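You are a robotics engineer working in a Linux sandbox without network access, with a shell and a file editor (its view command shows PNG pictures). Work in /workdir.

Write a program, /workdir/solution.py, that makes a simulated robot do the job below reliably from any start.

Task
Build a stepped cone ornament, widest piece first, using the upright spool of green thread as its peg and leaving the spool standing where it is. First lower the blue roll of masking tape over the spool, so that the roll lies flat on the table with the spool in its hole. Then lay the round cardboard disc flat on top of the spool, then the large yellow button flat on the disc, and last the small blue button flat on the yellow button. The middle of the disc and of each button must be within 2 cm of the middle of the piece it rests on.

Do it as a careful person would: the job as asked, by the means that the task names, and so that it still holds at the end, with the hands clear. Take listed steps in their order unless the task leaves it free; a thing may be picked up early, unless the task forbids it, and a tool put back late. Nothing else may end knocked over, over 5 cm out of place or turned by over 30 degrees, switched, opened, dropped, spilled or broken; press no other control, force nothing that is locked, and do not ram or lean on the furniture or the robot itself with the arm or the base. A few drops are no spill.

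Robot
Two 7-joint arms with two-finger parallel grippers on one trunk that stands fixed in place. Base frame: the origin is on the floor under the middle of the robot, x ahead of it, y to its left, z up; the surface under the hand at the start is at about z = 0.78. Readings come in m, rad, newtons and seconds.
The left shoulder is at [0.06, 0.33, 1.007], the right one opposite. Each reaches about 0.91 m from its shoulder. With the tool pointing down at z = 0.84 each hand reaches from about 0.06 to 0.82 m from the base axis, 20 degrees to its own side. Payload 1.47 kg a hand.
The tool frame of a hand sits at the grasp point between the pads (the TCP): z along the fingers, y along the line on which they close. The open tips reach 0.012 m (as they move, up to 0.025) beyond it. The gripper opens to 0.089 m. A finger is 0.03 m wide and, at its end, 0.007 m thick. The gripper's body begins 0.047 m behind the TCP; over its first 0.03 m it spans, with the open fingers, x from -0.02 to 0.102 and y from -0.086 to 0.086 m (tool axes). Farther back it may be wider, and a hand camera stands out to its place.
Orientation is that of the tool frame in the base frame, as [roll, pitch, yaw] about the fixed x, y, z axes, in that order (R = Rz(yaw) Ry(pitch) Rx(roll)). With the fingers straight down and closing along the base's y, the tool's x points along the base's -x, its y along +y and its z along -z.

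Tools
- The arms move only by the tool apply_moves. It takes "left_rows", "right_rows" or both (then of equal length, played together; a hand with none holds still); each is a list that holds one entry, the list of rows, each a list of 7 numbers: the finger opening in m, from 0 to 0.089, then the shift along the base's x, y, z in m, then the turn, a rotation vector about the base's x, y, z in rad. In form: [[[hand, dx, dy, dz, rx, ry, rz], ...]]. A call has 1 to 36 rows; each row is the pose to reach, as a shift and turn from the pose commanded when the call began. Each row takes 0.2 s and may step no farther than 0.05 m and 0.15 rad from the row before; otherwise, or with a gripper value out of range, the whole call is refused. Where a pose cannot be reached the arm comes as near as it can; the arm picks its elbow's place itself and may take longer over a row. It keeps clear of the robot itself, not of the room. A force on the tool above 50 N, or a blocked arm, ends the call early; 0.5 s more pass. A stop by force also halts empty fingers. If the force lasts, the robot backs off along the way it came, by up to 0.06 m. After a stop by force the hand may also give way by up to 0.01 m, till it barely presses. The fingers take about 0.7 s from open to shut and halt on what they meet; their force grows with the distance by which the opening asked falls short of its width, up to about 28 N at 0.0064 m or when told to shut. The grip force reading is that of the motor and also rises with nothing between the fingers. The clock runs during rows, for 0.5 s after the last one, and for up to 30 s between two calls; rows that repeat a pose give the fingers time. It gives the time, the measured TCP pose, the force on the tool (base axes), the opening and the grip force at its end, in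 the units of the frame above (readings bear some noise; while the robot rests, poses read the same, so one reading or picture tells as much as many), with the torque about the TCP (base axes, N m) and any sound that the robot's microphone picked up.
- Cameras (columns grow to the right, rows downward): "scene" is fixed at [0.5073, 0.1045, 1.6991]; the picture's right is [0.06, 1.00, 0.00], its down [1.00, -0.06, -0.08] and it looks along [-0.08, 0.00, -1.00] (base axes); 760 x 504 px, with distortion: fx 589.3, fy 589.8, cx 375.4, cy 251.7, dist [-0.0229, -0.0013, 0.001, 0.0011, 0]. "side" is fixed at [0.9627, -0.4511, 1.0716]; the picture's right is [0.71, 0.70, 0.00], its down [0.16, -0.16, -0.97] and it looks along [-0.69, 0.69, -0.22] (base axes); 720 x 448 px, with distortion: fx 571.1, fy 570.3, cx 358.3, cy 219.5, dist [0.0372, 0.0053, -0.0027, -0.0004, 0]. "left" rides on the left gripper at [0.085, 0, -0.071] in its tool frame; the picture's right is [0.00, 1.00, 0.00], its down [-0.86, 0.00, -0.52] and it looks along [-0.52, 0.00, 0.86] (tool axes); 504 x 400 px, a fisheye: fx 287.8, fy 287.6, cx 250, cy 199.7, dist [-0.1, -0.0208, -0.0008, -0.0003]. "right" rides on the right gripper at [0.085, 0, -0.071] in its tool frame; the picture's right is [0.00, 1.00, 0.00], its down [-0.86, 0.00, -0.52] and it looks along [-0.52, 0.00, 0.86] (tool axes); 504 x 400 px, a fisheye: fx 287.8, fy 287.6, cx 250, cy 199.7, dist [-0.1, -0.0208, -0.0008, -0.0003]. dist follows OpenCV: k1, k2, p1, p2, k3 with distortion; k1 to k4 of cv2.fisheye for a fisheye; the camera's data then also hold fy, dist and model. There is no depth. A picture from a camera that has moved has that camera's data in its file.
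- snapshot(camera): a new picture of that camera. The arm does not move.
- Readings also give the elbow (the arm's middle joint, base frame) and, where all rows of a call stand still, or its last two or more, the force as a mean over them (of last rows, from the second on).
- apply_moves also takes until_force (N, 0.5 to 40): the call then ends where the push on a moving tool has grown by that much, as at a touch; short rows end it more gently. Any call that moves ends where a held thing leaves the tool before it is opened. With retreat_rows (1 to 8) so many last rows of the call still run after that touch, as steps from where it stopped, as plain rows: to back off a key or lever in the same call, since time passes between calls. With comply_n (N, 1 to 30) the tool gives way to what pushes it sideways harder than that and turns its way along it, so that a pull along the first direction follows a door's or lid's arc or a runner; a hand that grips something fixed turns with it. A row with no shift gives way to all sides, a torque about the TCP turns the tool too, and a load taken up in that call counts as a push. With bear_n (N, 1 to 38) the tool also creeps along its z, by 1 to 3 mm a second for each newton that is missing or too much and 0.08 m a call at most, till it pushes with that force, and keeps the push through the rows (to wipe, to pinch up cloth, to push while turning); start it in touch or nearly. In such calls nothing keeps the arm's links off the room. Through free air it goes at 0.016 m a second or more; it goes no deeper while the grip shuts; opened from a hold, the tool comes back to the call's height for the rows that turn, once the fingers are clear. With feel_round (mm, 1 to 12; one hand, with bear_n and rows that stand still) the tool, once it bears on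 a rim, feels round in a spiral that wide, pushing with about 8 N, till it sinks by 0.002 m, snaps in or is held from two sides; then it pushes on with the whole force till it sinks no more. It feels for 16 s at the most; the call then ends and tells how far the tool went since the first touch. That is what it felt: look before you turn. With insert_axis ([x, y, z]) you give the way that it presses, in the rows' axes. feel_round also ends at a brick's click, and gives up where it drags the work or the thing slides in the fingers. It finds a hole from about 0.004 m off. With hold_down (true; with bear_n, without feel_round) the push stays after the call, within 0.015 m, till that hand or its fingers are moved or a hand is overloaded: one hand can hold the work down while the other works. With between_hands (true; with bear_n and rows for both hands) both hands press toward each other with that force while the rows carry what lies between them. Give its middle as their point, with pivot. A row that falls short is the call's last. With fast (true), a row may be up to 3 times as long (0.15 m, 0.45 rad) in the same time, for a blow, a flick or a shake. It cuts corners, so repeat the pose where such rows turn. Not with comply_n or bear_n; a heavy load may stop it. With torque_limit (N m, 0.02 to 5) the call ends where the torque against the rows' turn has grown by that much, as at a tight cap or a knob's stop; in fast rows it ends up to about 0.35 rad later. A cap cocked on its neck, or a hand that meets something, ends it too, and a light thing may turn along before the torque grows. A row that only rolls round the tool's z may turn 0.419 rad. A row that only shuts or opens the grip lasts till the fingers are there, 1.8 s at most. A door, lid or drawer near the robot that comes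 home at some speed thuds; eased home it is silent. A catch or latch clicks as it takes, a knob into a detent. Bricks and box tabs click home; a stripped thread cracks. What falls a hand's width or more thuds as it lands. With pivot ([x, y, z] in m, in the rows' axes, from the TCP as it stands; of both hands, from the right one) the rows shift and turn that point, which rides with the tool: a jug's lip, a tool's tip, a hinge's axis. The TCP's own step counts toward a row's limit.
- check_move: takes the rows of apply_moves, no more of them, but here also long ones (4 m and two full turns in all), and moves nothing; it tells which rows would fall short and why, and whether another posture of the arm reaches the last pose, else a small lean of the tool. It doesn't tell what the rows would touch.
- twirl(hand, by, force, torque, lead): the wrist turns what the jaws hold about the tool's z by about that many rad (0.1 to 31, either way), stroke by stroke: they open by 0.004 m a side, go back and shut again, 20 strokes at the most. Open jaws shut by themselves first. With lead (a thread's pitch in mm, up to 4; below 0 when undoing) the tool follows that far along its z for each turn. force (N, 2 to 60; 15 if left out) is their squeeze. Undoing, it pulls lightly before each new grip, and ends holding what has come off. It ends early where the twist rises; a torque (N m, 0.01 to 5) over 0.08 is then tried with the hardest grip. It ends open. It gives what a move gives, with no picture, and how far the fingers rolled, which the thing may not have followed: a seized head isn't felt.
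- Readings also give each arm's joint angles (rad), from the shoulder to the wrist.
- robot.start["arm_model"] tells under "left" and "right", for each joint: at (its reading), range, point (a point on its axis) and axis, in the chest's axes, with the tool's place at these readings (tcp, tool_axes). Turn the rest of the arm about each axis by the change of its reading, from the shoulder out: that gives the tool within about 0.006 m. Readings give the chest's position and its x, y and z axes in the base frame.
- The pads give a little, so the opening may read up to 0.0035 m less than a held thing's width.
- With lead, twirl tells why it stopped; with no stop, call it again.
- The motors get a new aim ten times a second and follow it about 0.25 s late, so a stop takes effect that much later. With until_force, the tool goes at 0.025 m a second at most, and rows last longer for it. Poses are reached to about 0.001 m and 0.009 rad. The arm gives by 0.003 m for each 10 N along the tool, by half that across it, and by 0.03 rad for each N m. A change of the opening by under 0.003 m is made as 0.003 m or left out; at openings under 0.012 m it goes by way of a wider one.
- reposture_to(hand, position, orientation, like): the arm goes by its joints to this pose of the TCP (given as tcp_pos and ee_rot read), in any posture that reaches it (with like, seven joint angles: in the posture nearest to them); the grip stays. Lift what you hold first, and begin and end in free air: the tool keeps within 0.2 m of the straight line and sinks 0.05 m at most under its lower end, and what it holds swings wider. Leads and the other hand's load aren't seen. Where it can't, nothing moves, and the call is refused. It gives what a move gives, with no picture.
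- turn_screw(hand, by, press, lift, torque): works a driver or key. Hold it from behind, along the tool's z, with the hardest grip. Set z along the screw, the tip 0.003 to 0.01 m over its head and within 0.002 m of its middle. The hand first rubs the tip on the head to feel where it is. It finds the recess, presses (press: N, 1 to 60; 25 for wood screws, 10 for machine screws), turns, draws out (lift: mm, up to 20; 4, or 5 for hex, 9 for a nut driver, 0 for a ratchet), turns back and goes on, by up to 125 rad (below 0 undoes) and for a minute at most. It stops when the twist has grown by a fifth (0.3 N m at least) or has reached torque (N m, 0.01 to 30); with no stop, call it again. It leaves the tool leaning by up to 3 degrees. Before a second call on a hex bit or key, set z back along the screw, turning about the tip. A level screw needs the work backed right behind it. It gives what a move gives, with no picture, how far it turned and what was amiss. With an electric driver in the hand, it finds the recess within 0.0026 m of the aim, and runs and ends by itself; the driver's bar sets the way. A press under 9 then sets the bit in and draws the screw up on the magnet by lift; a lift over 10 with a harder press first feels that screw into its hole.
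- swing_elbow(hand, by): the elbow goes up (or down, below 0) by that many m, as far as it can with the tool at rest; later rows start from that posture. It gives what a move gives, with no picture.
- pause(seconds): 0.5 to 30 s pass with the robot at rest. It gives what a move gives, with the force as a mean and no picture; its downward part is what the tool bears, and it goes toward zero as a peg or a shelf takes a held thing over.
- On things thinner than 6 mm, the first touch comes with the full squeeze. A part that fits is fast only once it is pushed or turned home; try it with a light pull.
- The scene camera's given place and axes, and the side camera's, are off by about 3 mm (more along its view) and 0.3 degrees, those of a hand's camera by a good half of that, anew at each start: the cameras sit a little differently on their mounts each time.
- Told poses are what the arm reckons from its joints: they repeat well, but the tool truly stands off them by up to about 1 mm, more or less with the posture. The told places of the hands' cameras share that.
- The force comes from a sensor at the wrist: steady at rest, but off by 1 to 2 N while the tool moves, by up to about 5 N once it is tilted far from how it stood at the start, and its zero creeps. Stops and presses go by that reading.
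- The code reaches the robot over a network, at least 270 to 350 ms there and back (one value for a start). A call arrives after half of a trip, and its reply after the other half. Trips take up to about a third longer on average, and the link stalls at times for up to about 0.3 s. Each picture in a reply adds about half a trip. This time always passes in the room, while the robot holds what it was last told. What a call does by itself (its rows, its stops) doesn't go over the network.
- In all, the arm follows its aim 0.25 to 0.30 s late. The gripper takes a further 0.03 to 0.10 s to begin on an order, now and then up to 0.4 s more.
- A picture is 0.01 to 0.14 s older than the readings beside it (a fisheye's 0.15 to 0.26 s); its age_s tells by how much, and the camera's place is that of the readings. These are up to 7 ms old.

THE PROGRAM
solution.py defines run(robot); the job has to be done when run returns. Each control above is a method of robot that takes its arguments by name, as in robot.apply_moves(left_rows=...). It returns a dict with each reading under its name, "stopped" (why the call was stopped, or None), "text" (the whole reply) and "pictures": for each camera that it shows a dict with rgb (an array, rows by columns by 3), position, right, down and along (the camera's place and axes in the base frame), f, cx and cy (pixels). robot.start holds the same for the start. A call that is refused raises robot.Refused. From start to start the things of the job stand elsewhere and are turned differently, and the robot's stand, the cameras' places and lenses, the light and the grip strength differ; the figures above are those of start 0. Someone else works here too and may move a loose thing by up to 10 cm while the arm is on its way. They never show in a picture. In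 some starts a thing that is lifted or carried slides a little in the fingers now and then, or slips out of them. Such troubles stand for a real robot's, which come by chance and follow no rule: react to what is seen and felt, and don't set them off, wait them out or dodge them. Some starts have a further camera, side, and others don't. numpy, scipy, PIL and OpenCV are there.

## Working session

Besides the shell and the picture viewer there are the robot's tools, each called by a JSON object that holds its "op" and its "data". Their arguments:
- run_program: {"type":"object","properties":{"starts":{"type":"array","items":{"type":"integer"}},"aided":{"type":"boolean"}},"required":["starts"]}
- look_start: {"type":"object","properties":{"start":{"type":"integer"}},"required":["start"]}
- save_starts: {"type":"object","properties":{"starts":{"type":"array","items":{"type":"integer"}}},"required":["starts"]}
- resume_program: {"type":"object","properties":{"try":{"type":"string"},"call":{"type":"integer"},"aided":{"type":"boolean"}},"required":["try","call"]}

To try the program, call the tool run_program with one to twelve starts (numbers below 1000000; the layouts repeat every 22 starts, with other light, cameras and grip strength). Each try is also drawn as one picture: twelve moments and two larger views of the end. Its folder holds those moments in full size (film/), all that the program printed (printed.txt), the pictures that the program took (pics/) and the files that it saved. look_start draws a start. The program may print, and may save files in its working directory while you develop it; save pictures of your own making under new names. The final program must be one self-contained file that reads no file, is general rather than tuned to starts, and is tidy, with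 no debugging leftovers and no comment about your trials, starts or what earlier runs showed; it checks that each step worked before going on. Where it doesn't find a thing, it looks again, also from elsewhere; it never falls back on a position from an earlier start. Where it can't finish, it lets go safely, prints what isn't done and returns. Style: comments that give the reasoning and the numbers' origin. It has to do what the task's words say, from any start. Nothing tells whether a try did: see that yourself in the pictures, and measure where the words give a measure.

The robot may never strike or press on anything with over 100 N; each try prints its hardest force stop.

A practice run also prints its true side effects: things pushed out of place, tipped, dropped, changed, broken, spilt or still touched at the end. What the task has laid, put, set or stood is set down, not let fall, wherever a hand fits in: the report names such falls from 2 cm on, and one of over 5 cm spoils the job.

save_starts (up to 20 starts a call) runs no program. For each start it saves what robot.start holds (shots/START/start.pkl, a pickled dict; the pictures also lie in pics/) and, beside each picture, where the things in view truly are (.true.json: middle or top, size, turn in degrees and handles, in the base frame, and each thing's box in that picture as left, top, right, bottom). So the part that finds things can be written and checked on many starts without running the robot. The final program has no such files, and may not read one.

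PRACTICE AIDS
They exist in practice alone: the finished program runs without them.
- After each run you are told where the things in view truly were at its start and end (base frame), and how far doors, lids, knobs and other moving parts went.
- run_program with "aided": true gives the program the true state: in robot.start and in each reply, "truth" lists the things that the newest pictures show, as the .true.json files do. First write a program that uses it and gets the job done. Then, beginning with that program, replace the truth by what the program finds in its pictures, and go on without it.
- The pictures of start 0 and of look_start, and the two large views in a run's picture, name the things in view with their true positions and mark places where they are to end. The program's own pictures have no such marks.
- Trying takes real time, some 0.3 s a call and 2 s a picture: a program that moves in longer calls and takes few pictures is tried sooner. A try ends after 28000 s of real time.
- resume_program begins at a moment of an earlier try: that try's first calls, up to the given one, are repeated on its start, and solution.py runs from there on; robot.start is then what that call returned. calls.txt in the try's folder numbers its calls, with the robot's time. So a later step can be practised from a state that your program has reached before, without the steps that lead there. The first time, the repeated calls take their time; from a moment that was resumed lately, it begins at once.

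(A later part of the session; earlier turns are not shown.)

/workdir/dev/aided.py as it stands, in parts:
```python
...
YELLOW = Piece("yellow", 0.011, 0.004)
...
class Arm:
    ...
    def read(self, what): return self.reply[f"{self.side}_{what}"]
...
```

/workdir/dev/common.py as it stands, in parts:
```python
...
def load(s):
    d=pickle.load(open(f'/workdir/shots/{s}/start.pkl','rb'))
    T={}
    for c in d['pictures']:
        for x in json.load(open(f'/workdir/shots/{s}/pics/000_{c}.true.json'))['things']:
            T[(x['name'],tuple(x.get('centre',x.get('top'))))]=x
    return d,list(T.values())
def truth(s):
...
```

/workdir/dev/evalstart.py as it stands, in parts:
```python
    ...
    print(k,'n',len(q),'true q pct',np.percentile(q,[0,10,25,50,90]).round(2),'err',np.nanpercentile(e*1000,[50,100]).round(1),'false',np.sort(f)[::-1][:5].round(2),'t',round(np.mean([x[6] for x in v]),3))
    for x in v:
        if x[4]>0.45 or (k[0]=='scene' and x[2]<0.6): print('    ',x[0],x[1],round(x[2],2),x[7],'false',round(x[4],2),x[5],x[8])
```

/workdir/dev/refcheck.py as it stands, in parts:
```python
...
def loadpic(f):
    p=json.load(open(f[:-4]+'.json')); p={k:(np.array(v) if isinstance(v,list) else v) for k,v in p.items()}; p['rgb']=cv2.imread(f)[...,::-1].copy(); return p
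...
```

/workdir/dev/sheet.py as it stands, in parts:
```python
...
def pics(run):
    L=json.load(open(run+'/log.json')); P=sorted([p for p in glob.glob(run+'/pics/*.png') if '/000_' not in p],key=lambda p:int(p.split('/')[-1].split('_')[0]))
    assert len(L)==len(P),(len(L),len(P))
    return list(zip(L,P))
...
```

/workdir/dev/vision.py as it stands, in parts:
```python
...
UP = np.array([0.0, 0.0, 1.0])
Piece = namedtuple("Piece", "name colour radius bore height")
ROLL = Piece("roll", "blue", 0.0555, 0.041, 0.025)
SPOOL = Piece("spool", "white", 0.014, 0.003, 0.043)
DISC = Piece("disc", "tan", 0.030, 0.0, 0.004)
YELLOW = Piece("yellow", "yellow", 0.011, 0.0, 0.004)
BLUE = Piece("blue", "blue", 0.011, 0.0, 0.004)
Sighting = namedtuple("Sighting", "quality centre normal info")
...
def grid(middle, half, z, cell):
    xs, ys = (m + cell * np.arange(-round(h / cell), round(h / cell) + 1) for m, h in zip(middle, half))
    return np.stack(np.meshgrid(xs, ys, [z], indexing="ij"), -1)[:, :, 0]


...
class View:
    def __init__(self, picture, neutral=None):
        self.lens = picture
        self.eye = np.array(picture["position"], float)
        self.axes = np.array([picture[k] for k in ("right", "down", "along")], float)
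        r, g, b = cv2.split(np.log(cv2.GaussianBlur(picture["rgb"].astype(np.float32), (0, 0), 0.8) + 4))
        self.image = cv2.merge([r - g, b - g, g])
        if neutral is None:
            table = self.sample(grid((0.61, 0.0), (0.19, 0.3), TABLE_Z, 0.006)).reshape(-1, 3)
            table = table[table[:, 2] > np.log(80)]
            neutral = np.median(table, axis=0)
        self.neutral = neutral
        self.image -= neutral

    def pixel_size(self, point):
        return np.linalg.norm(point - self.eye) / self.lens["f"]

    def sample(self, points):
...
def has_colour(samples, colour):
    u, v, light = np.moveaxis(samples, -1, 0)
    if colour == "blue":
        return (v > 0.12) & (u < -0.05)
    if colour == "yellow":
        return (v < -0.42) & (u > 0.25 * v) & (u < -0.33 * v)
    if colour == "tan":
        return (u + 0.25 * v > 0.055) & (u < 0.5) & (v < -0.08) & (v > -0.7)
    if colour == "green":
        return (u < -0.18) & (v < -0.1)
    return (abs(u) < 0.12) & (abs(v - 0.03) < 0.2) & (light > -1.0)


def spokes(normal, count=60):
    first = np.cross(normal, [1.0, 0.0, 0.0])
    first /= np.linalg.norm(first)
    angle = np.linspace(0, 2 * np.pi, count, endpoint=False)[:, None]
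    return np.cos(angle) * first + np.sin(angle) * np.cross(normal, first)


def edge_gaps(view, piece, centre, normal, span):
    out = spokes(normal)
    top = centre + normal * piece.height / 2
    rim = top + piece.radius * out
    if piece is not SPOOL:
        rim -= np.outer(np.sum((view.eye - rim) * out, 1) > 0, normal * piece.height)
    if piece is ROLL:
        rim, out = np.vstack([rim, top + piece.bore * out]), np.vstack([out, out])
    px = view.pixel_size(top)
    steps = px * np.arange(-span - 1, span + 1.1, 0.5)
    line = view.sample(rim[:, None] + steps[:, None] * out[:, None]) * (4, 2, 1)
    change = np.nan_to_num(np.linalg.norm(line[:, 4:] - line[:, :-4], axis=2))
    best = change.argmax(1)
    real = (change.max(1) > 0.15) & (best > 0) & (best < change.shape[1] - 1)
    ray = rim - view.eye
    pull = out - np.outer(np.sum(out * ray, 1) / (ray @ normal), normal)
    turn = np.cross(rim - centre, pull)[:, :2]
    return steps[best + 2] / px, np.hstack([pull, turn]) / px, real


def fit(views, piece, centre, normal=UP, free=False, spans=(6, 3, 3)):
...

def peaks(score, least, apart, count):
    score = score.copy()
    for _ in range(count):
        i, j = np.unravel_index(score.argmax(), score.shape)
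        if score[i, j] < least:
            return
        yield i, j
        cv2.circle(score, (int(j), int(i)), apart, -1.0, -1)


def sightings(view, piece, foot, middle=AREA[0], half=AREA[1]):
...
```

```bash
cd /workdir && python3 - <<'E'
s=open('dev/vision.py').read()
s=s.replace('''        r, g, b = cv2.split(np.log(cv2.GaussianBlur(picture["rgb"].astype(np.float32), (0, 0), 0.8) + 4))
        self.image = cv2.merge([r - g, b - g, g])
''','''        self.image = cv2.GaussianBlur(picture["rgb"].astype(np.float32), (0, 0), 0.8) + 4
''')
s=s.replace('''            table = table[table[:, 2] > np.log(80)]
            neutral = np.median(table, axis=0)
        self.neutral = neutral
        self.image -= neutral
''','''            table = table[table[:, 1] > 80]
            neutral = np.median(table / table[:, 1:2], axis=0) * np.median(table[:, 1])
        self.neutral = neutral
        self.image /= neutral
''')
s=s.replace('''    u, v, light = np.moveaxis(samples, -1, 0)
''','''    red, light, blue = np.moveaxis(np.log(samples), -1, 0)
    u, v = red - light, blue - light
''')
s=s.replace('''* out[:, None]) * (4, 2, 1)
    change = np.nan_to_num(np.linalg.norm(line[:, 4:] - line[:, :-4], axis=2))
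''','''* out[:, None])
    line = line @ OPPONENT.T / line.mean((1, 2), keepdims=True)
    change = np.nan_to_num(np.linalg.norm(line[:, 4:] - line[:, :-4], axis=2))
''')
s=s.replace("AREA =","OPPONENT = np.array([[4, -4, 0], [0, -2.5, 2.5], [0, 1, 0]])\nAREA =")
open('dev/vision.py','w').write(s)
s=open('dev/evalstart.py').read()
s=s.replace("x[4]>0.45 or (k[0]=='scene' and x[2]<0.6)","x[4]>0.6 or (k[0]=='scene' and x[2]<0.7)")
s=s.replace("    for x in v:\n","    print('     median res',np.median([x[7][2] for x in v if x[7]]))\n    for x in v:\n")
open('dev/evalstart.py','w').write(s)
E
python3 dev/evalstart.py 2>&1 | sed 's/np.float64//g'
```

```text
('left', 'blue') n 40 true q pct [0.43 0.43 0.48 0.52 0.58] err [2.8 7. ] false [0.66 0.56 0.52 0.51 0.5 ] t 0.034
     median res -1.0
     34 True 0.55 ((0.65), (0.84), -0.6) false 0.66 [0.6  0.11 0.78] ((0.68), (0.97), 0.5)
('left', 'disc') n 39 true q pct [0.   0.77 0.84 0.93 1.  ] err [2.4 6.4] false [0.62 0.6  0.54 0.5  0.48] t 0.036
     median res -0.05
     29 True 0.9 ((0.9), (1.0), -0.2) false 0.62 [ 0.86 -0.3   0.78] ((0.62), (1.0), 0.1)
('left', 'roll') n 39 true q pct [0.48 0.94 0.97 0.98 1.  ] err [2.1 3.5] false [0 0 0 0 0] t 0.041
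     median res 0.4
('left', 'yellow') n 40 true q pct [0.   0.31 0.4  0.45 0.51] err [ 3.8 10.9] false [0.68 0.67 0.6  0.58 0.57] t 0.032
     median res -1.2
     25 True 0.39 ((0.43), (0.89), -1.2) false 0.68 [0.64 0.54 0.78] ((0.68), (0.99), 0.2)
     34 True 0.37 ((0.65), (0.56), -0.8) false 0.67 [0.65 0.53 0.78] ((0.67), (1.0), 0.4)
('right', 'blue') n 40 true q pct [0.47 0.52 0.53 0.56 0.8 ] err [3.  9.7] false [0.7  0.67 0.64 0.62 0.59] t 0.034
     median res -1.0
     0 True 0.52 ((0.52), (1.0), -1.1) false 0.64 [ 0.8  -0.32  0.78] ((0.65), (0.98), -0.4)
     14 True 0.47 ((0.47), (1.0), -1.2) false 0.7 [ 0.74 -0.27  0.78] ((0.7), (1.0), 0.3)
     27 True 0.75 ((0.75), (1.0), -1.0) false 0.62 [ 0.59 -0.48  0.78] ((0.62), (1.0), -0.0)
     29 True 0.53 ((0.53), (1.0), -1.0) false 0.67 [ 0.79 -0.31  0.78] ((0.67), (1.0), -0.4)
('right', 'disc') n 40 true q pct [0.76 1.   1.   1.   1.  ] err [2.  5.1] false [0.57 0.53 0.48 0.48 0.47] t 0.036
     median res 0.0
('right', 'roll') n 39 true q pct [0.   0.68 0.82 0.96 1.  ] err [ 2.8 10.1] false [0 0 0 0 0] t 0.041
     median res 0.0
('right', 'yellow') n 40 true q pct [0.47 0.51 0.53 0.57 0.67] err [3.  8.5] false [0.58 0.55 0.5  0.5  0.48] t 0.032
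     median res -1.0
('scene', 'blue') n 40 true q pct [0.   0.91 1.   1.   1.  ] err [ 5.2 11.4] false [0.62 0.57 0.57 0.55 0.55] t 0.036
     median res -0.5
     18 True 1.0 ((1.0), (1.0), -0.5) false 0.62 [0.51 0.17 0.78] ((0.67), (0.92), -0.4)
     24 True 0.48 ((0.63), (0.75), -0.4) false 0.5 [0.55 0.15 0.78] ((0.5), (1.0), 0.4)
     32 True 0 None false 0.36 [ 0.28 -0.15  0.78] ((0.37), (0.97), 1.4)
     38 True 0.66 ((0.68), (0.97), -0.5) false 0.51 [0.52 0.23 0.78] ((0.52), (0.98), 0.5)
('scene', 'disc') n 40 true q pct [0.   0.97 1.   1.   1.  ] err [ 4.9 11.5] false [0.47 0.42 0.42 0.42 0.42] t 0.037
     median res 0.0
     28 True 0 None false 0.35 [ 0.87 -0.39  0.78] ((0.35), (1.0), 0.5)
('scene', 'roll') n 40 true q pct [0.59 0.83 0.96 0.99 1.  ] err [ 4.9 11.7] false [0 0 0 0 0] t 0.043
     median res 0.0
     18 True 0.59 ((0.78), (0.77), 0.0) false 0 None None
     29 True 0.62 ((0.81), (0.77), 0.0) false 0 None None
('scene', 'yellow') n 40 true q pct [0.   0.7  0.88 1.   1.  ] err [ 4.8 10.5] false [0.45 0.42 0.38 0.37 0.35] t 0.031
     median res -0.5
     9 True 0.62 ((0.62), (1.0), -0.5) false 0 None None
     28 True 0.68 ((0.68), (0.99), -0.6) false 0 None None
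     31 True 0.56 ((0.67), (0.84), -0.5) false 0 None None
     32 True 0 None false 0 None None
('side', 'blue') n 40 true q pct [0.   0.   0.   0.48 0.59] err [ 4.6 12.8] false [0.65 0.54 0.53 0.48 0.48] t 0.036
     median res -1.1
     29 True 0.47 ((0.47), (1.0), -1.0) false 0.65 [0.47 0.02 0.78] ((0.65), (1.0), -0.7)
('side', 'disc') n 40 true q pct [0.   0.75 0.88 0.94 1.  ] err [ 4.3 11.2] false [0.88 0.46 0.43 0.43 0.42] t 0.039
     median res -0.1
     12 True 0 None false 0.88 [ 0.48 -0.07  0.78] ((0.88), (1.0), -0.5)
('side', 'roll') n 40 true q pct [0.   0.61 0.85 0.95 1.  ] err [ 4.5 12.5] false [0.71 0.55 0.   0.   0.  ] t 0.044
     median res 0.0
     22 True 0 None false 0.71 [0.5  0.22 0.79] ((0.74), (0.96), -0.6)
('side', 'yellow') n 40 true q pct [0.   0.   0.   0.36 0.52] err [ 4.9 12.2] false [0.5  0.48 0.47 0.47 0.46] t 0.031
     median res -1.2
```

```bash
cd /workdir && cat > /tmp/r.py <<'E'
import sys,glob; sys.path.insert(0,'/workdir/dev')
from common import *; from vision import *; from sheet import pics; from refcheck import loadpic
rows=[]
for run in sorted(glob.glob('runs/006_*'))[:5]:
    ims=[]
    for l,f in pics(run):
        if l['piece'] in('yellow','blue') and l['label'] in('high','low','after'):
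            p=loadpic(f); v=View(p,View(loadpic(run+f"/pics/000_{l['cam']}.png")).neutral); c=np.array(l['where'][l['piece']])
            o=v.sample(grid(c[:2],(0.018,0.018),c[2]+0.002,0.0002)); im=np.clip(np.nan_to_num(o)*170,0,255).astype(np.uint8)[...,::-1].copy()
            cv2.circle(im,(90,90),55,(0,0,255),1); ims.append(im)
            for r in (0.0095,0.010,0.0105,0.011):
                s=fit([v],YELLOW._replace(radius=r,colour=l['piece']),c); print(r,s.info,((s.centre-c)*1000).round(1)[:2],end=' | ')
            print(l['piece'],l['label'])
    rows.append(np.hstack((ims+[ims[0]*0]*3)[:8]))
cv2.imwrite('/tmp/a.png',np.vstack(rows))
E
python3 /tmp/r.py | sed 's/np.float64//g; s/[()]//g' | head -20
```

```text
0.0095 0.77, 1.0, 0.6 [-0.2 -0.5] | 0.01 0.98, 1.0, 0.1 [-0.7 -0.7] | 0.0105 0.9, 1.0, -0.3 [-0.9 -0.6] | 0.011 0.65, 0.95, -0.5 [-1.5 -0.1] | yellow high
0.0095 0.57, 1.0, 0.5 [-0.5  0.6] | 0.01 0.93, 1.0, 0.1 [-1.2 -0.2] | 0.0105 0.8, 1.0, -0.4 [-0.9 -0.3] | 0.011 0.55, 1.0, -0.6 [-0.2 -0.9] | yellow low
0.0095 0.73, 0.88, 0.4 [-1.2  0.7] | 0.01 0.95, 0.87, 0.0 [-1.1  0. ] | 0.0105 0.78, 0.92, -0.4 [-0.5 -0. ] | 0.011 0.53, 0.93, -1.0 [0.3 0.1] | yellow after
0.0095 0.93, 1.0, 0.8 [-0.4 -0.3] | 0.01 1.0, 1.0, 0.0 [-0.4 -0.3] | 0.0105 1.0, 1.0, -0.5 [-0.4 -0.3] | 0.011 0.58, 1.0, -1.0 [ 0.7 -0.8] | blue high
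0.0095 0.7, 1.0, 0.3 [-1.5 -0.6] | 0.01 0.78, 1.0, -0.1 [-1.1 -0. ] | 0.0105 0.63, 0.96, -0.8 [-1.2  0.3] | 0.011 0.47, 1.0, -1.4 [ 0.1 -0.9] | blue low
0.0095 0.6, 0.87, 0.7 [-1.4  0.8] | 0.01 0.95, 0.86, 0.0 [-1.5 -0.1] | 0.0105 0.78, 0.88, -0.5 [-1.1 -0.2] | 0.011 0.58, 0.89, -0.9 [-0.3 -0.2] | blue after
0.0095 0.9, 1.0, 0.6 [-1.7 -0.8] | 0.01 1.0, 1.0, 0.0 [-1.6 -0.8] | 0.0105 0.88, 1.0, -0.5 [-1.2 -0.7] | 0.011 0.58, 1.0, -0.9 [-0.3 -0.4] | yellow high
0.0095 0.73, 1.0, 0.0 [-3.  -1.2] | 0.01 0.7, 1.0, -0.0 [-2.2 -1.1] | 0.0105 0.63, 1.0, -0.4 [-1.7 -0.8] | 0.011 0.48, 1.0, -1.5 [-1.1 -0.4] | yellow low
0.0095 0.68, 1.0, 0.6 [-1.5 -0.3] | 0.01 1.0, 1.0, 0.1 [-1.8 -1.1] | 0.0105 1.0, 1.0, -0.5 [-1.7 -1. ] | 0.011 0.57, 1.0, -0.9 [-0.7 -1.4] | yellow high
0.0095 0.53, 1.0, 1.1 [-3.3  0.4] | 0.01 0.97, 1.0, 0.0 [-3.2 -0.2] | 0.0105 0.72, 1.0, -0.7 [-2.8 -0.3] | 0.011 0.45, 1.0, -1.7 [-1.9 -0.5] | yellow low
0.0095 0.63, 1.0, 0.8 [-3.1 -0.8] | 0.01 0.95, 1.0, 0.0 [-2.8 -0.9] | 0.0105 0.72, 1.0, -0.1 [-2.3 -0.8] | 0.011 0.55, 1.0, -1.1 [-1.5 -0.9] | yellow after
0.0095 0.95, 1.0, 0.5 [-2.   0.7] | 0.01 1.0, 1.0, 0.0 [-2.1  0.6] | 0.0105 1.0, 1.0, -0.5 [-2.1  0.5] | 0.011 0.55, 1.0, -1.1 [-1.   0.1] | blue high
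0.0095 0.63, 0.98, 0.8 [-2.7  1.5] | 0.01 0.98, 0.95, -0.0 [-2.9  1.1] | 0.0105 0.6, 0.96, -0.6 [-2.4  0.8] | 0.011 0.43, 0.96, -1.9 [-1.7  0.6] | blue low
0.0095 0.62, 1.0, 0.9 [-3.6  1. ] | 0.01 0.97, 1.0, 0.1 [-3.8  0.1] | 0.0105 0.87, 1.0, -0.5 [-3.6  0.1] | 0.011 0.57, 1.0, -0.5 [-2.7 -0.2] | blue after
0.0095 0.78, 1.0, 0.8 [ 0.2 -0.7] | 0.01 1.0, 1.0, 0.0 [ 0.1 -1.1] | 0.0105 1.0, 1.0, -0.5 [ 0.1 -1.1] | 0.011 0.63, 1.0, -0.8 [ 0.9 -1.2] | yellow high
0.0095 0.47, 0.97, 1.3 [-1.3  1.1] | 0.01 0.82, 0.98, 0.5 [-1.8 -0. ] | 0.0105 0.9, 0.97, -0.6 [-1.6  0.1] | 0.011 0.58, 0.98, -0.6 [-0.8 -0.3] | yellow low
0.0095 0.65, 1.0, 0.8 [-0.7 -1.3] | 0.01 0.9, 1.0, 0.1 [-0.6 -0.7] | 0.0105 0.85, 1.0, -0.5 [-0.2 -0.4] | 0.011 0.6, 1.0, -0.8 [ 0.6 -0.6] | yellow after
0.0095 0.75, 1.0, 0.6 [ 0.3 -0.4] | 0.01 1.0, 1.0, 0.0 [ 0.2 -0.8] | 0.0105 0.85, 1.0, -0.4 [ 0.4 -0.9] | 0.011 0.57, 1.0, -0.9 [-0.9 -0.5] | blue high
0.0095 0.53, 0.98, 1.0 [-0.9  1.1] | 0.01 0.8, 1.0, 0.5 [-1.6 -0.1] | 0.0105 0.83, 1.0, -0.3 [-1.4 -0.1] | 0.011 0.62, 1.0, -0.6 [-0.6 -0.4] | blue low
0.0095 0.57, 1.0, 0.7 [-0.6  0.6] | 0.01 0.95, 1.0, 0.4 [-0.8 -0.4] | 0.0105 0.97, 1.0, -0.5 [-0.7 -0.3] | 0.011 0.6, 1.0, -0.5 [ 0.3 -0.7] | blue after
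```

View /tmp/a.png

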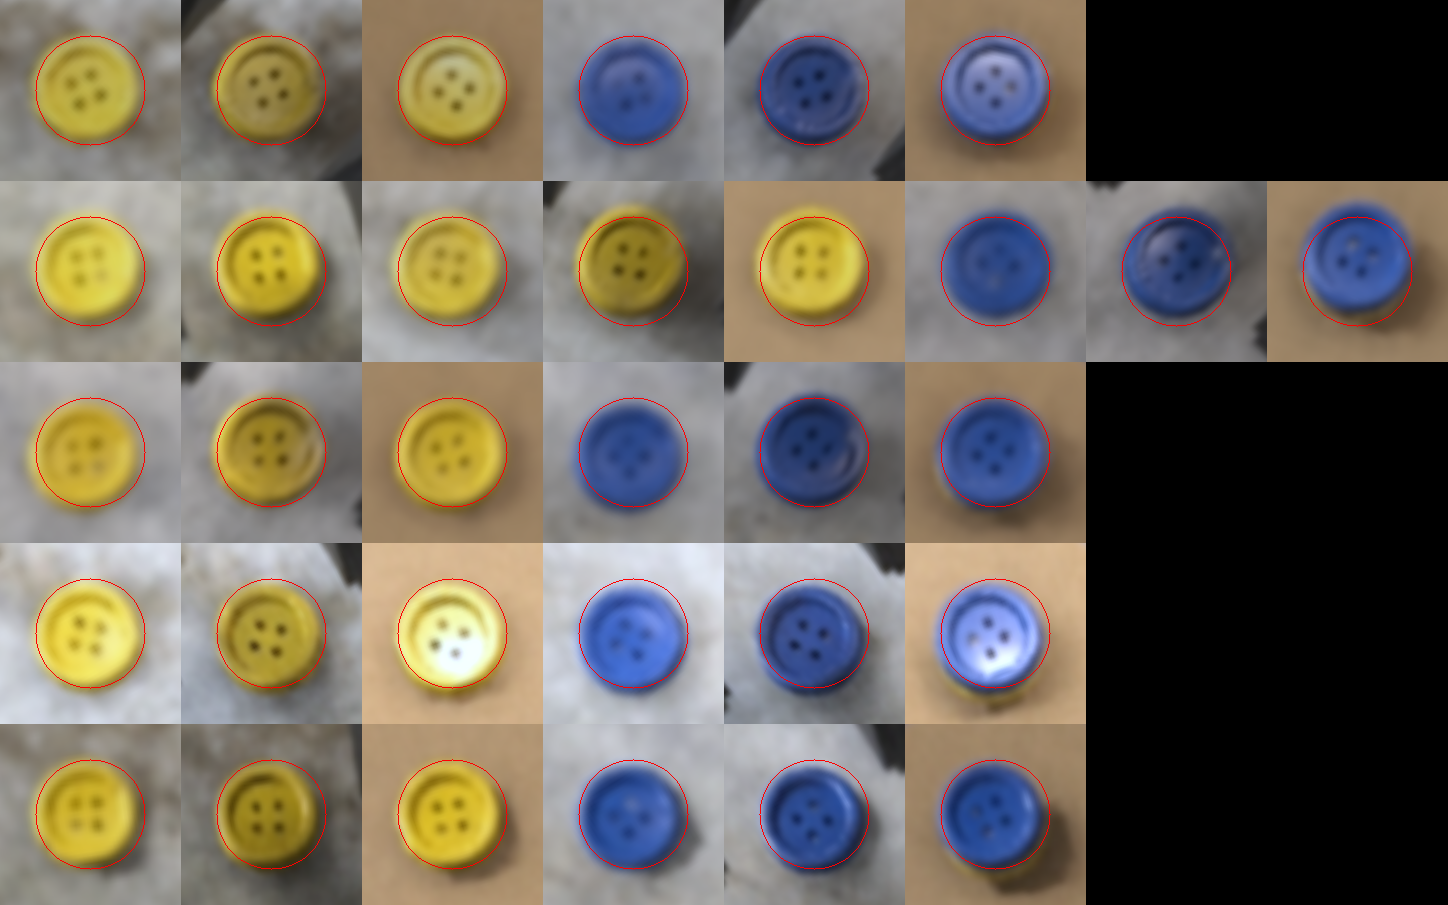

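```bash
cd /workdir && python3 - <<'E'
s=open('dev/vision.py').read()
s=s.replace('''Piece = namedtuple("Piece", "name colour radius bore height")
ROLL = Piece("roll", "blue", 0.0555, 0.041, 0.025)
SPOOL = Piece("spool", "white", 0.014, 0.003, 0.043)
DISC = Piece("disc", "tan", 0.030, 0.0, 0.004)
YELLOW = Piece("yellow", "yellow", 0.011, 0.0, 0.004)
BLUE = Piece("blue", "blue", 0.011, 0.0, 0.004)''','''Piece = namedtuple("Piece", "name colour radius bore height wall")
ROLL = Piece("roll", "blue", 0.0555, 0.041, 0.025, 0.025)
SPOOL = Piece("spool", "white", 0.014, 0.003, 0.043, 0.043)
DISC = Piece("disc", "tan", 0.030, 0.0, 0.004, 0.004)
YELLOW = Piece("yellow", "yellow", 0.0105, 0.0, 0.004, 0.001)
BLUE = Piece("blue", "blue", 0.0105, 0.0, 0.004, 0.001)''')
s=s.replace('''    top = centre + normal * piece.height / 2
    rim = top''','''    top = centre + normal * piece.wall / 2
    rim = top''').replace("> 0, normal * piece.height)","> 0, normal * piece.wall)").replace("if piece is ROLL:","if piece.name == 'roll':")
open('dev/vision.py','w').write(s)
E
cat > /tmp/r.py <<'E'
import sys,glob; sys.path.insert(0,'/workdir/dev')
from common import *; from vision import *; from sheet import pics; from refcheck import loadpic
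D={}
for run in sorted(glob.glob('runs/006_*')):
    for l,f in pics(run):
        if l['label'] in('high','low','after'):
            p=loadpic(f); v=View(p,View(loadpic(run+f"/pics/000_{l['cam']}.png")).neutral); c=np.array(l['where'][l['piece']])
            D.setdefault(l['piece'],[]).append((v,c))
for P,opts in ((YELLOW,[dict(radius=r,wall=w) for r in(0.01,0.0103,0.0106) for w in(0,0.001,0.002,0.003)]),(BLUE,[dict(radius=r,wall=w) for r in(0.01,0.0103,0.0106) for w in(0,0.001,0.002,0.003)]),(DISC,[dict(radius=r,wall=w) for r in(0.0297,0.03,0.0303) for w in(0.003,0.004)]),(ROLL,[dict(radius=r,bore=b) for r in(0.055,0.0555,0.056) for b in(0.0405,0.041,0.0415,0.042)])):
    for o in opts:
        S=[fit([v],P._replace(**o),c) for v,c in D[P.name]]; q=[s.info[0] for s in S]
        print(P.name,o,np.percentile(q,[0,25,50]).round(2),np.mean([s.info[2] for s in S]).round(2))
E
python3 /tmp/r.py
```

```text
yellow {'radius': 0.01, 'wall': 0} [0.47 0.57 0.72] 0.69
yellow {'radius': 0.01, 'wall': 0.001} [0.37 0.62 0.83] 0.6
yellow {'radius': 0.01, 'wall': 0.002} [0.53 0.7  0.87] 0.48
yellow {'radius': 0.01, 'wall': 0.003} [0.62 0.8  0.92] 0.29
yellow {'radius': 0.0103, 'wall': 0} [0.52 0.73 0.88] 0.4
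yellow {'radius': 0.0103, 'wall': 0.001} [0.55 0.77 0.92] 0.32
yellow {'radius': 0.0103, 'wall': 0.002} [0.67 0.83 0.98] 0.09
yellow {'radius': 0.0103, 'wall': 0.003} [0.68 0.85 0.98] -0.09
yellow {'radius': 0.0106, 'wall': 0} [0.58 0.83 0.97] 0.05
yellow {'radius': 0.0106, 'wall': 0.001} [0.67 0.82 0.98] -0.05
yellow {'radius': 0.0106, 'wall': 0.002} [0.62 0.83 0.93] -0.21
yellow {'radius': 0.0106, 'wall': 0.003} [0.52 0.7  0.88] -0.51
blue {'radius': 0.01, 'wall': 0} [0.45 0.52 0.63] 0.73
blue {'radius': 0.01, 'wall': 0.001} [0.35 0.55 0.75] 0.7
blue {'radius': 0.01, 'wall': 0.002} [0.45 0.66 0.78] 0.47
blue {'radius': 0.01, 'wall': 0.003} [0.57 0.8  0.97] 0.28
blue {'radius': 0.0103, 'wall': 0} [0.47 0.6  0.82] 0.45
blue {'radius': 0.0103, 'wall': 0.001} [0.52 0.77 1.  ] 0.35
blue {'radius': 0.0103, 'wall': 0.002} [0.57 0.91 1.  ] 0.09
blue {'radius': 0.0103, 'wall': 0.003} [0.6  0.85 1.  ] -0.11
blue {'radius': 0.0106, 'wall': 0} [0.48 0.82 0.98] 0.17
blue {'radius': 0.0106, 'wall': 0.001} [0.58 0.94 0.98] -0.03
blue {'radius': 0.0106, 'wall': 0.002} [0.57 0.8  0.97] -0.22
blue {'radius': 0.0106, 'wall': 0.003} [0.45 0.72 0.92] -0.51
disc {'radius': 0.0297, 'wall': 0.003} [0.37 0.45 0.57] 1.12
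disc {'radius': 0.0297, 'wall': 0.004} [0.37 0.47 0.64] 0.8
disc {'radius': 0.03, 'wall': 0.003} [0.38 0.5  0.82] 0.7
disc {'radius': 0.03, 'wall': 0.004} [0.43 0.58 0.83] 0.46
disc {'radius': 0.0303, 'wall': 0.003} [0.42 0.67 0.76] 0.28
disc {'radius': 0.0303, 'wall': 0.004} [0.47 0.62 0.87] 0.11
roll {'radius': 0.055, 'bore': 0.0405} [0.21 0.36 0.44] 1.43
roll {'radius': 0.055, 'bore': 0.041} [0.24 0.34 0.41] 1.31
roll {'radius': 0.055, 'bore': 0.0415} [0.18 0.36 0.52] 0.69
roll {'radius': 0.055, 'bore': 0.042} [0.21 0.43 0.52] 0.28
roll {'radius': 0.0555, 'bore': 0.0405} [0.23 0.4  0.47] 1.18
roll {'radius': 0.0555, 'bore': 0.041} [0.28 0.4  0.54] 1.08
roll {'radius': 0.0555, 'bore': 0.0415} [0.18 0.43 0.56] 0.58
roll {'radius': 0.0555, 'bore': 0.042} [0.24 0.45 0.52] 0.01
roll {'radius': 0.056, 'bore': 0.0405} [0.31 0.4  0.51] 1.04
roll {'radius': 0.056, 'bore': 0.041} [0.35 0.46 0.63] 0.68
roll {'radius': 0.056, 'bore': 0.0415} [0.35 0.45 0.74] 0.37
roll {'radius': 0.056, 'bore': 0.042} [0.3  0.5  0.59] -0.15
```

```bash
cd /workdir && python3 - <<'E'
s=open('dev/vision.py').read()
s=s.replace('"blue", 0.0555, 0.041,','"blue", 0.056, 0.0415,').replace("0.0105, 0.0, 0.004, 0.001)","0.0104, 0.0, 0.004, 0.002)")
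a=s.index("def edge_gaps"); b=s.index("def peaks")
s=s[:a]+'''def edge_gaps(view, piece, centre, normal, size, span):
    out = spokes(normal)
    top = centre + normal * piece.wall / 2
    radius = np.full(len(out), piece.radius)
    lower = (np.sum((view.eye - top) * out, 1) > piece.radius) & (piece is not SPOOL)
    if piece is ROLL:
        out, radius, lower = np.vstack([out, out]), np.r_[radius, radius * 0 + piece.bore], np.r_[lower, lower & False]
    rim = top + size * radius[:, None] * out - np.outer(lower, normal * piece.wall)
    px = view.pixel_size(top)
    steps = np.arange(-span - 1, span + 1.1, 0.5)
    line = view.sample(rim[:, None] + px * steps[:, None] * out[:, None])
    line = line @ OPPONENT.T / line.mean((1, 2), keepdims=True)
    change = np.nan_to_num(np.linalg.norm(line[:, 4:] - line[:, :-4], axis=2))
    best = change.argmax(1)
    real = (change.max(1) > 0.15) & (best > 0) & (best < change.shape[1] - 1)
    ray = rim - view.eye
    pull = out - np.outer(np.sum(out * ray, 1) / (ray @ normal), normal)
    slope = np.column_stack([radius, pull, np.cross(rim - centre, pull)[:, :2]]) / px
    return steps[best + 2], slope, real


def fit(views, piece, centre, normal=UP, free=False, spans=(6, 4, 3)):
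    n, size = 6 if free else 3, 1.0
    for span in spans:
        gap, slope, real = map(np.concatenate, zip(*(edge_gaps(v, piece, centre, normal, size, span) for v in views)))
        step, a = np.zeros(6), slope[:, :n]
        stiff = np.array([1000, 1e4, 1e4, 1e4, 10, 10])[:n]
        for scale in (span, span / 2, 1.5, 1.5, 1.5):
            weight = real / (1 + ((gap - slope @ step) / scale) ** 2) ** 2
            want = a.T @ (gap * weight)
            want[0] += stiff[0] * (1 - size)
            step[:n] = np.linalg.solve(a.T @ (a * weight[:, None]) + np.diag(stiff), want)
        size, centre = size + step[0], centre + step[1:4]
        normal = normal + np.cross([*step[4:], 0], normal)
        normal /= np.linalg.norm(normal)
    res = gap - slope @ step
    pixels = piece.radius / views[-1].pixel_size(centre)
    support = np.mean(real & (abs(res) < 0.8 + 0.01 * pixels))
    misfit = max(0, (abs(size - 1) - 0.03) * pixels - 0.3)
    radii = np.linspace(piece.bore, piece.radius, 8)[2:7]
    face = centre + normal * piece.height / 2 + radii[:, None, None] * spokes(normal)
    fill = np.mean([has_colour(v.sample(face), piece.colour) for v in views])
    return Sighting(support * fill / (1 + misfit ** 2), centre, normal, (round(float(support), 2), round(float(fill), 2), round(float(size), 3)))


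'''+s[b:]
open('dev/vision.py','w').write(s)
E
cat > dev/evalrun.py <<'E'
import sys,glob; sys.path.insert(0,'/workdir/dev')
from common import *; from vision import *; from sheet import pics; from refcheck import loadpic
import collections
res=collections.defaultdict(list)
PP={p.name:p for p in(ROLL,DISC,YELLOW,BLUE)}; below={'roll':None,'disc':'roll','yellow':'disc','blue':'yellow'}
for run in sorted(glob.glob('runs/006_*')+['runs/004_start0']):
    N={c:View(loadpic(run+f"/pics/000_{c}.png")).neutral for c in('left','right','scene')}
    for l,f in pics(run):
        v=View(loadpic(f),N[l['cam']])
        for name in [l['piece']]+([below[l['piece']]] if l['label']=='carry' and below[l['piece']] else []):
            piece=PP[name]; c=np.array(l['where'][name])
            S=sightings(v,piece,c[2]-piece.height/2,c[:2],(0.12,0.12))
            tr=[x for x in S if np.linalg.norm(x.centre-c)<0.015]; fa=[x for x in S if np.linalg.norm(x.centre-c)>=0.015]
            res[name,l['label']+('' if name==l['piece'] else '_support')].append((run,tr[0].quality if tr else 0,np.linalg.norm(tr[0].centre-c) if tr else np.nan,fa[0].quality if fa else 0,tr[0].info if tr else None))
for k,v in sorted(res.items()):
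    print(k,'q',np.sort([x[1] for x in v]).round(2),'err',np.round(np.nanmax([x[2] for x in v]+[0])*1000,1),'false',round(max(x[3] for x in v),2),'worst',min(v,key=lambda x:x[1])[4])
E
python3 dev/evalrun.py; python3 dev/evalstart.py 2>&1 | sed 's/np.float64//g'
```

```text
('blue', 'after') q [0.84 1.   1.   1.   1.   1.  ] err 3.9 false 0.23 worst (0.98, 0.86, 1.008)
('blue', 'after_scene') q [0.   0.   0.   0.   0.   0.73] err 5.0 false 0.55 worst None
('blue', 'carry') q [0.   0.16 0.26 0.81 0.86 0.92] err 10.1 false 0.15 worst None
('blue', 'end') q [0.94 0.97 1.   1.   1.   1.  ] err 7.5 false 0.49 worst (1.0, 0.94, 0.978)
('blue', 'gripped') q [0.   0.1  0.16 0.34 0.74 0.74] err 6.6 false 0.28 worst None
('blue', 'high') q [0.95 0.98 0.98 1.   1.   1.  ] err 2.2 false 0.31 worst (0.95, 1.0, 0.97)
('blue', 'lifted') q [0.   0.   0.47 0.89 0.92 0.95] err 3.9 false 0.25 worst None
('blue', 'low') q [0.51 0.77 0.85 0.95 0.97 0.97] err 3.2 false 0.28 worst (0.87, 1.0, 0.916)
('blue', 'over') q [0.43 0.49 0.75 0.83 0.85 0.9 ] err 4.4 false 0.26 worst (0.75, 0.57, 0.97)
('blue', 'touch') q [0.   0.   0.8  0.81 0.82 0.87] err 4.4 false 0.22 worst None
('disc', 'after') q [0.87 0.87 0.88 0.88 0.9  0.9 ] err 2.3 false 0.2 worst (0.87, 1.0, 0.985)
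('disc', 'after_scene') q [0.   0.   0.   0.   0.   0.47] err 5.5 false 0.42 worst None
('disc', 'carry') q [0.47 0.52 0.88 0.88 0.93 0.98 0.98] err 8.9 false 0.13 worst (0.97, 1.0, 1.049)
('disc', 'carry_support') q [0.73 0.77 0.87 0.87 0.88 0.92 0.93] err 2.0 false 0.18 worst (0.73, 1.0, 1.011)
('disc', 'gripped') q [0.37 0.82 0.87 0.87 0.9  0.92 0.95] err 4.0 false 0.15 worst (0.92, 1.0, 1.052)
('disc', 'high') q [0.98 1.   1.   1.   1.   1.   1.  ] err 2.8 false 0 worst (0.98, 1.0, 0.982)
('disc', 'lifted') q [0.28 0.93 0.93 0.97 0.97 0.98 0.98] err 3.9 false 0.17 worst (0.93, 1.0, 1.057)
('disc', 'lost') q [0.11] err 11.6 false 0.15 worst (0.53, 0.21, 1.008)
('disc', 'low') q [0.45 0.83 0.85 0.88 0.9  0.92 0.97 1.  ] err 3.9 false 0.13 worst (0.73, 0.61, 1.028)
('disc', 'over') q [0.22 0.85 0.88 0.92 0.92 0.93 0.95] err 3.2 false 0.13 worst (0.9, 1.0, 1.06)
('disc', 'touch') q [0.3  0.88 0.9  0.9  0.95 0.97] err 3.3 false 0.23 worst (0.92, 1.0, 1.055)
('roll', 'after') q [0.92 0.96 0.97 0.97 0.98 0.98 0.98] err 2.5 false 0 worst (0.92, 1.0, 1.007)
('roll', 'after_scene') q [0.   0.   0.2  0.28 0.31 0.38 0.46] err 8.0 false 0 worst None
('roll', 'carry') q [0.33 0.36 0.55 0.57 0.72 0.72 0.73] err 5.5 false 0 worst (0.41, 0.82, 1.03)
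('roll', 'carry_support') q [0.64 0.78 0.83 0.84 0.86 0.87 0.88] err 2.8 false 0 worst (0.8, 0.8, 1.006)
('roll', 'gripped') q [0.29 0.37 0.65 0.68 0.7  0.73 0.73] err 5.7 false 0 worst (0.84, 0.84, 0.958)
('roll', 'high') q [0.93 0.97 0.97 0.97 0.97 0.98 0.99] err 2.8 false 0 worst (0.93, 1.0, 1.006)
('roll', 'lifted') q [0.38 0.39 0.66 0.68 0.71 0.72 0.73] err 6.4 false 0 worst (0.46, 0.82, 1.024)
('roll', 'low') q [0.44 0.55 0.79 0.8  0.81 0.81 0.81 0.82] err 3.1 false 0 worst (0.88, 0.9, 1.042)
('roll', 'over') q [0.33 0.37 0.53 0.56 0.6  0.72 0.72] err 6.1 false 0 worst (0.54, 0.81, 1.038)
('roll', 'touch') q [0.34 0.36 0.39 0.56 0.58 0.64 0.67] err 5.3 false 0 worst (0.81, 0.83, 0.96)
('yellow', 'after') q [0.32 0.81 0.92 0.92 0.93 0.95] err 3.0 false 0 worst (0.78, 0.4, 0.96)
('yellow', 'after_scene') q [0.   0.   0.   0.   0.   0.79] err 6.0 false 0 worst None
('yellow', 'carry') q [0.   0.71 0.79 0.83 0.86 0.92 0.97] err 3.1 false 0 worst None
('yellow', 'carry_support') q [0.78 0.83 0.87 0.9  0.97 0.98] err 2.7 false 0 worst (0.78, 1.0, 1.008)
('yellow', 'gripped') q [0.   0.36 0.54 0.68 0.68 0.72 0.79] err 3.9 false 0 worst None
('yellow', 'high') q [0.95 0.95 1.   1.   1.   1.   1.  ] err 2.1 false 0 worst (0.95, 1.0, 0.999)
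('yellow', 'lifted') q [0.   0.   0.8  0.81 0.83 0.9  0.92] err 3.9 false 0 worst None
('yellow', 'lost') q [0.35] err 6.7 false 0 worst (0.65, 0.53, 1.007)
('yellow', 'low') q [0.73 0.77 0.9  0.95 0.97 0.99 1.  ] err 3.2 false 0 worst (0.73, 1.0, 0.973)
('yellow', 'over') q [0.11 0.39 0.73 0.76 0.77 0.92] err 3.4 false 0 worst (0.48, 0.24, 1.041)
('yellow', 'touch') q [0.21 0.55 0.56 0.59 0.61 0.7 ] err 2.5 false 0 worst (0.53, 0.4, 1.004)
('left', 'blue') n 40 true q pct [0.82 0.97 0.99 1.   1.  ] err [2.2 4.9] false [0.65 0.56 0.53 0.52 0.51] t 0.034
     median res 0.94
     29 True 0.99 (1.0, 1.0, 0.919) false 0.65 [0.67 0.33 0.78] (0.67, 0.98, 0.915)
('left', 'disc') n 39 true q pct [0.   0.76 0.85 0.93 1.  ] err [2.5 6.9] false [0.47 0.47 0.47 0.45 0.45] t 0.036
     median res 0.989
('left', 'roll') n 39 true q pct [0.49 0.96 0.98 0.99 1.  ] err [2.1 3.5] false [0 0 0 0 0] t 0.042
     median res 0.9964999999999999
('left', 'yellow') n 40 true q pct [0.   0.48 0.8  0.89 1.  ] err [2.6 7.8] false [0.58 0.57 0.57 0.52 0.52] t 0.032
     median res 0.924
('right', 'blue') n 40 true q pct [0.98 1.   1.   1.   1.  ] err [2.2 7. ] false [0.65 0.64 0.62 0.58 0.56] t 0.034
     median res 0.961
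     0 True 1.0 (1.0, 1.0, 0.951) false 0.64 [ 0.8  -0.32  0.78] (0.67, 0.96, 0.99)
     6 True 1.0 (1.0, 1.0, 0.957) false 0.65 [0.53 0.3  0.78] (0.67, 0.98, 0.987)
     29 True 1.0 (1.0, 1.0, 0.946) false 0.62 [ 0.79 -0.31  0.78] (0.62, 1.0, 0.98)
('right', 'disc') n 40 true q pct [0.74 1.   1.   1.   1.  ] err [2.  5.2] false [0.47 0.45 0.43 0.42 0.42] t 0.037
     median res 0.993
('right', 'roll') n 39 true q pct [0.   0.71 0.89 0.98 1.  ] err [ 2.9 10.4] false [0 0 0 0 0] t 0.042
     median res 0.9955
('right', 'yellow') n 40 true q pct [0.63 0.96 1.   1.   1.  ] err [2.2 6.3] false [0.56 0.5  0.47 0.45 0.42] t 0.032
     median res 0.961
('scene', 'blue') n 40 true q pct [0. 1. 1. 1. 1.] err [ 5.2 11.6] false [0.81 0.57 0.54 0.54 0.5 ] t 0.036
     median res 0.979
     24 True 0.5 (0.75, 0.66, 0.968) false 0.43 [0.54 0.15 0.78] (0.43, 1.0, 1.002)
     31 True 1.0 (1.0, 1.0, 0.966) false 0.81 [ 0.67 -0.38  0.78] (0.93, 0.87, 0.995)
     32 True 0 None false 0.36 [ 0.62 -0.02  0.78] (0.37, 0.98, 0.973)
('scene', 'disc') n 40 true q pct [0.   0.97 1.   1.   1.  ] err [ 4.9 11.6] false [0.45 0.4  0.4  0.4  0.4 ] t 0.038
     median res 0.992
     28 True 0 None false 0.35 [ 0.87 -0.39  0.78] (0.35, 1.0, 1.005)
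('scene', 'roll') n 40 true q pct [0.59 0.83 0.95 0.98 1.  ] err [ 4.9 11.6] false [0 0 0 0 0] t 0.044
     median res 0.9944999999999999
     18 True 0.59 (0.78, 0.76, 0.994) false 0 None None
     29 True 0.62 (0.81, 0.77, 0.992) false 0 None None
('scene', 'yellow') n 40 true q pct [0.   0.99 1.   1.   1.  ] err [ 5.  11.7] false [0.43 0.42 0.39 0.38 0.38] t 0.032
     median res 0.969
     32 True 0 None false 0 None None
('side', 'blue') n 40 true q pct [0.   0.   0.   0.82 0.95] err [ 4.4 13.3] false [0.89 0.72 0.5  0.48 0.47] t 0.036
     median res 0.992
     12 True 0 None false 0.72 [0.48 0.06 0.78] (0.78, 0.92, 0.989)
     22 True 0 None false 0.89 [0.47 0.02 0.78] (0.9, 0.99, 0.979)
('side', 'disc') n 40 true q pct [0.72 0.82 0.88 0.93 0.98] err [ 4.6 14.8] false [0.43 0.42 0.41 0.41 0.41] t 0.039
     median res 0.991
('side', 'roll') n 40 true q pct [0.   0.64 0.85 0.96 1.  ] err [ 4.5 12.5] false [0.83 0.77 0.   0.   0.  ] t 0.044
     median res 0.992
     22 True 0 None false 0.77 [0.5  0.22 0.79] (0.8, 0.96, 0.975)
     29 True 0 None false 0.83 [0.44 0.15 0.79] (0.83, 1.0, 1.017)
('side', 'yellow') n 40 true q pct [0.   0.   0.   0.55 0.89] err [ 4.  13.6] false [0.48 0.47 0.45 0.45 0.44] t 0.03
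     median res 0.98
```

```bash
cd /workdir && cat > /tmp/r.py <<'E'
import sys,glob; sys.path.insert(0,'/workdir/dev')
from common import *; from vision import *
rows=[]
for cam in('scene','left','right','side'):
  for half in(0,1):
    ims=[]
    for s in range(half*20,half*20+20):
        d,_=load(s); T=truth(s); v=View(d['pictures'][cam]); c=T['spool']
        o=v.sample(grid(c[:2],(0.036,0.036),0.823,0.0008)); ims.append(np.clip(np.nan_to_num(o)*170,0,255).astype(np.uint8)[...,::-1])
    rows.append(np.hstack(ims))
cv2.imwrite('/tmp/a.png',np.vstack(rows))
E
python3 /tmp/r.py
```

```text
(no output)
```

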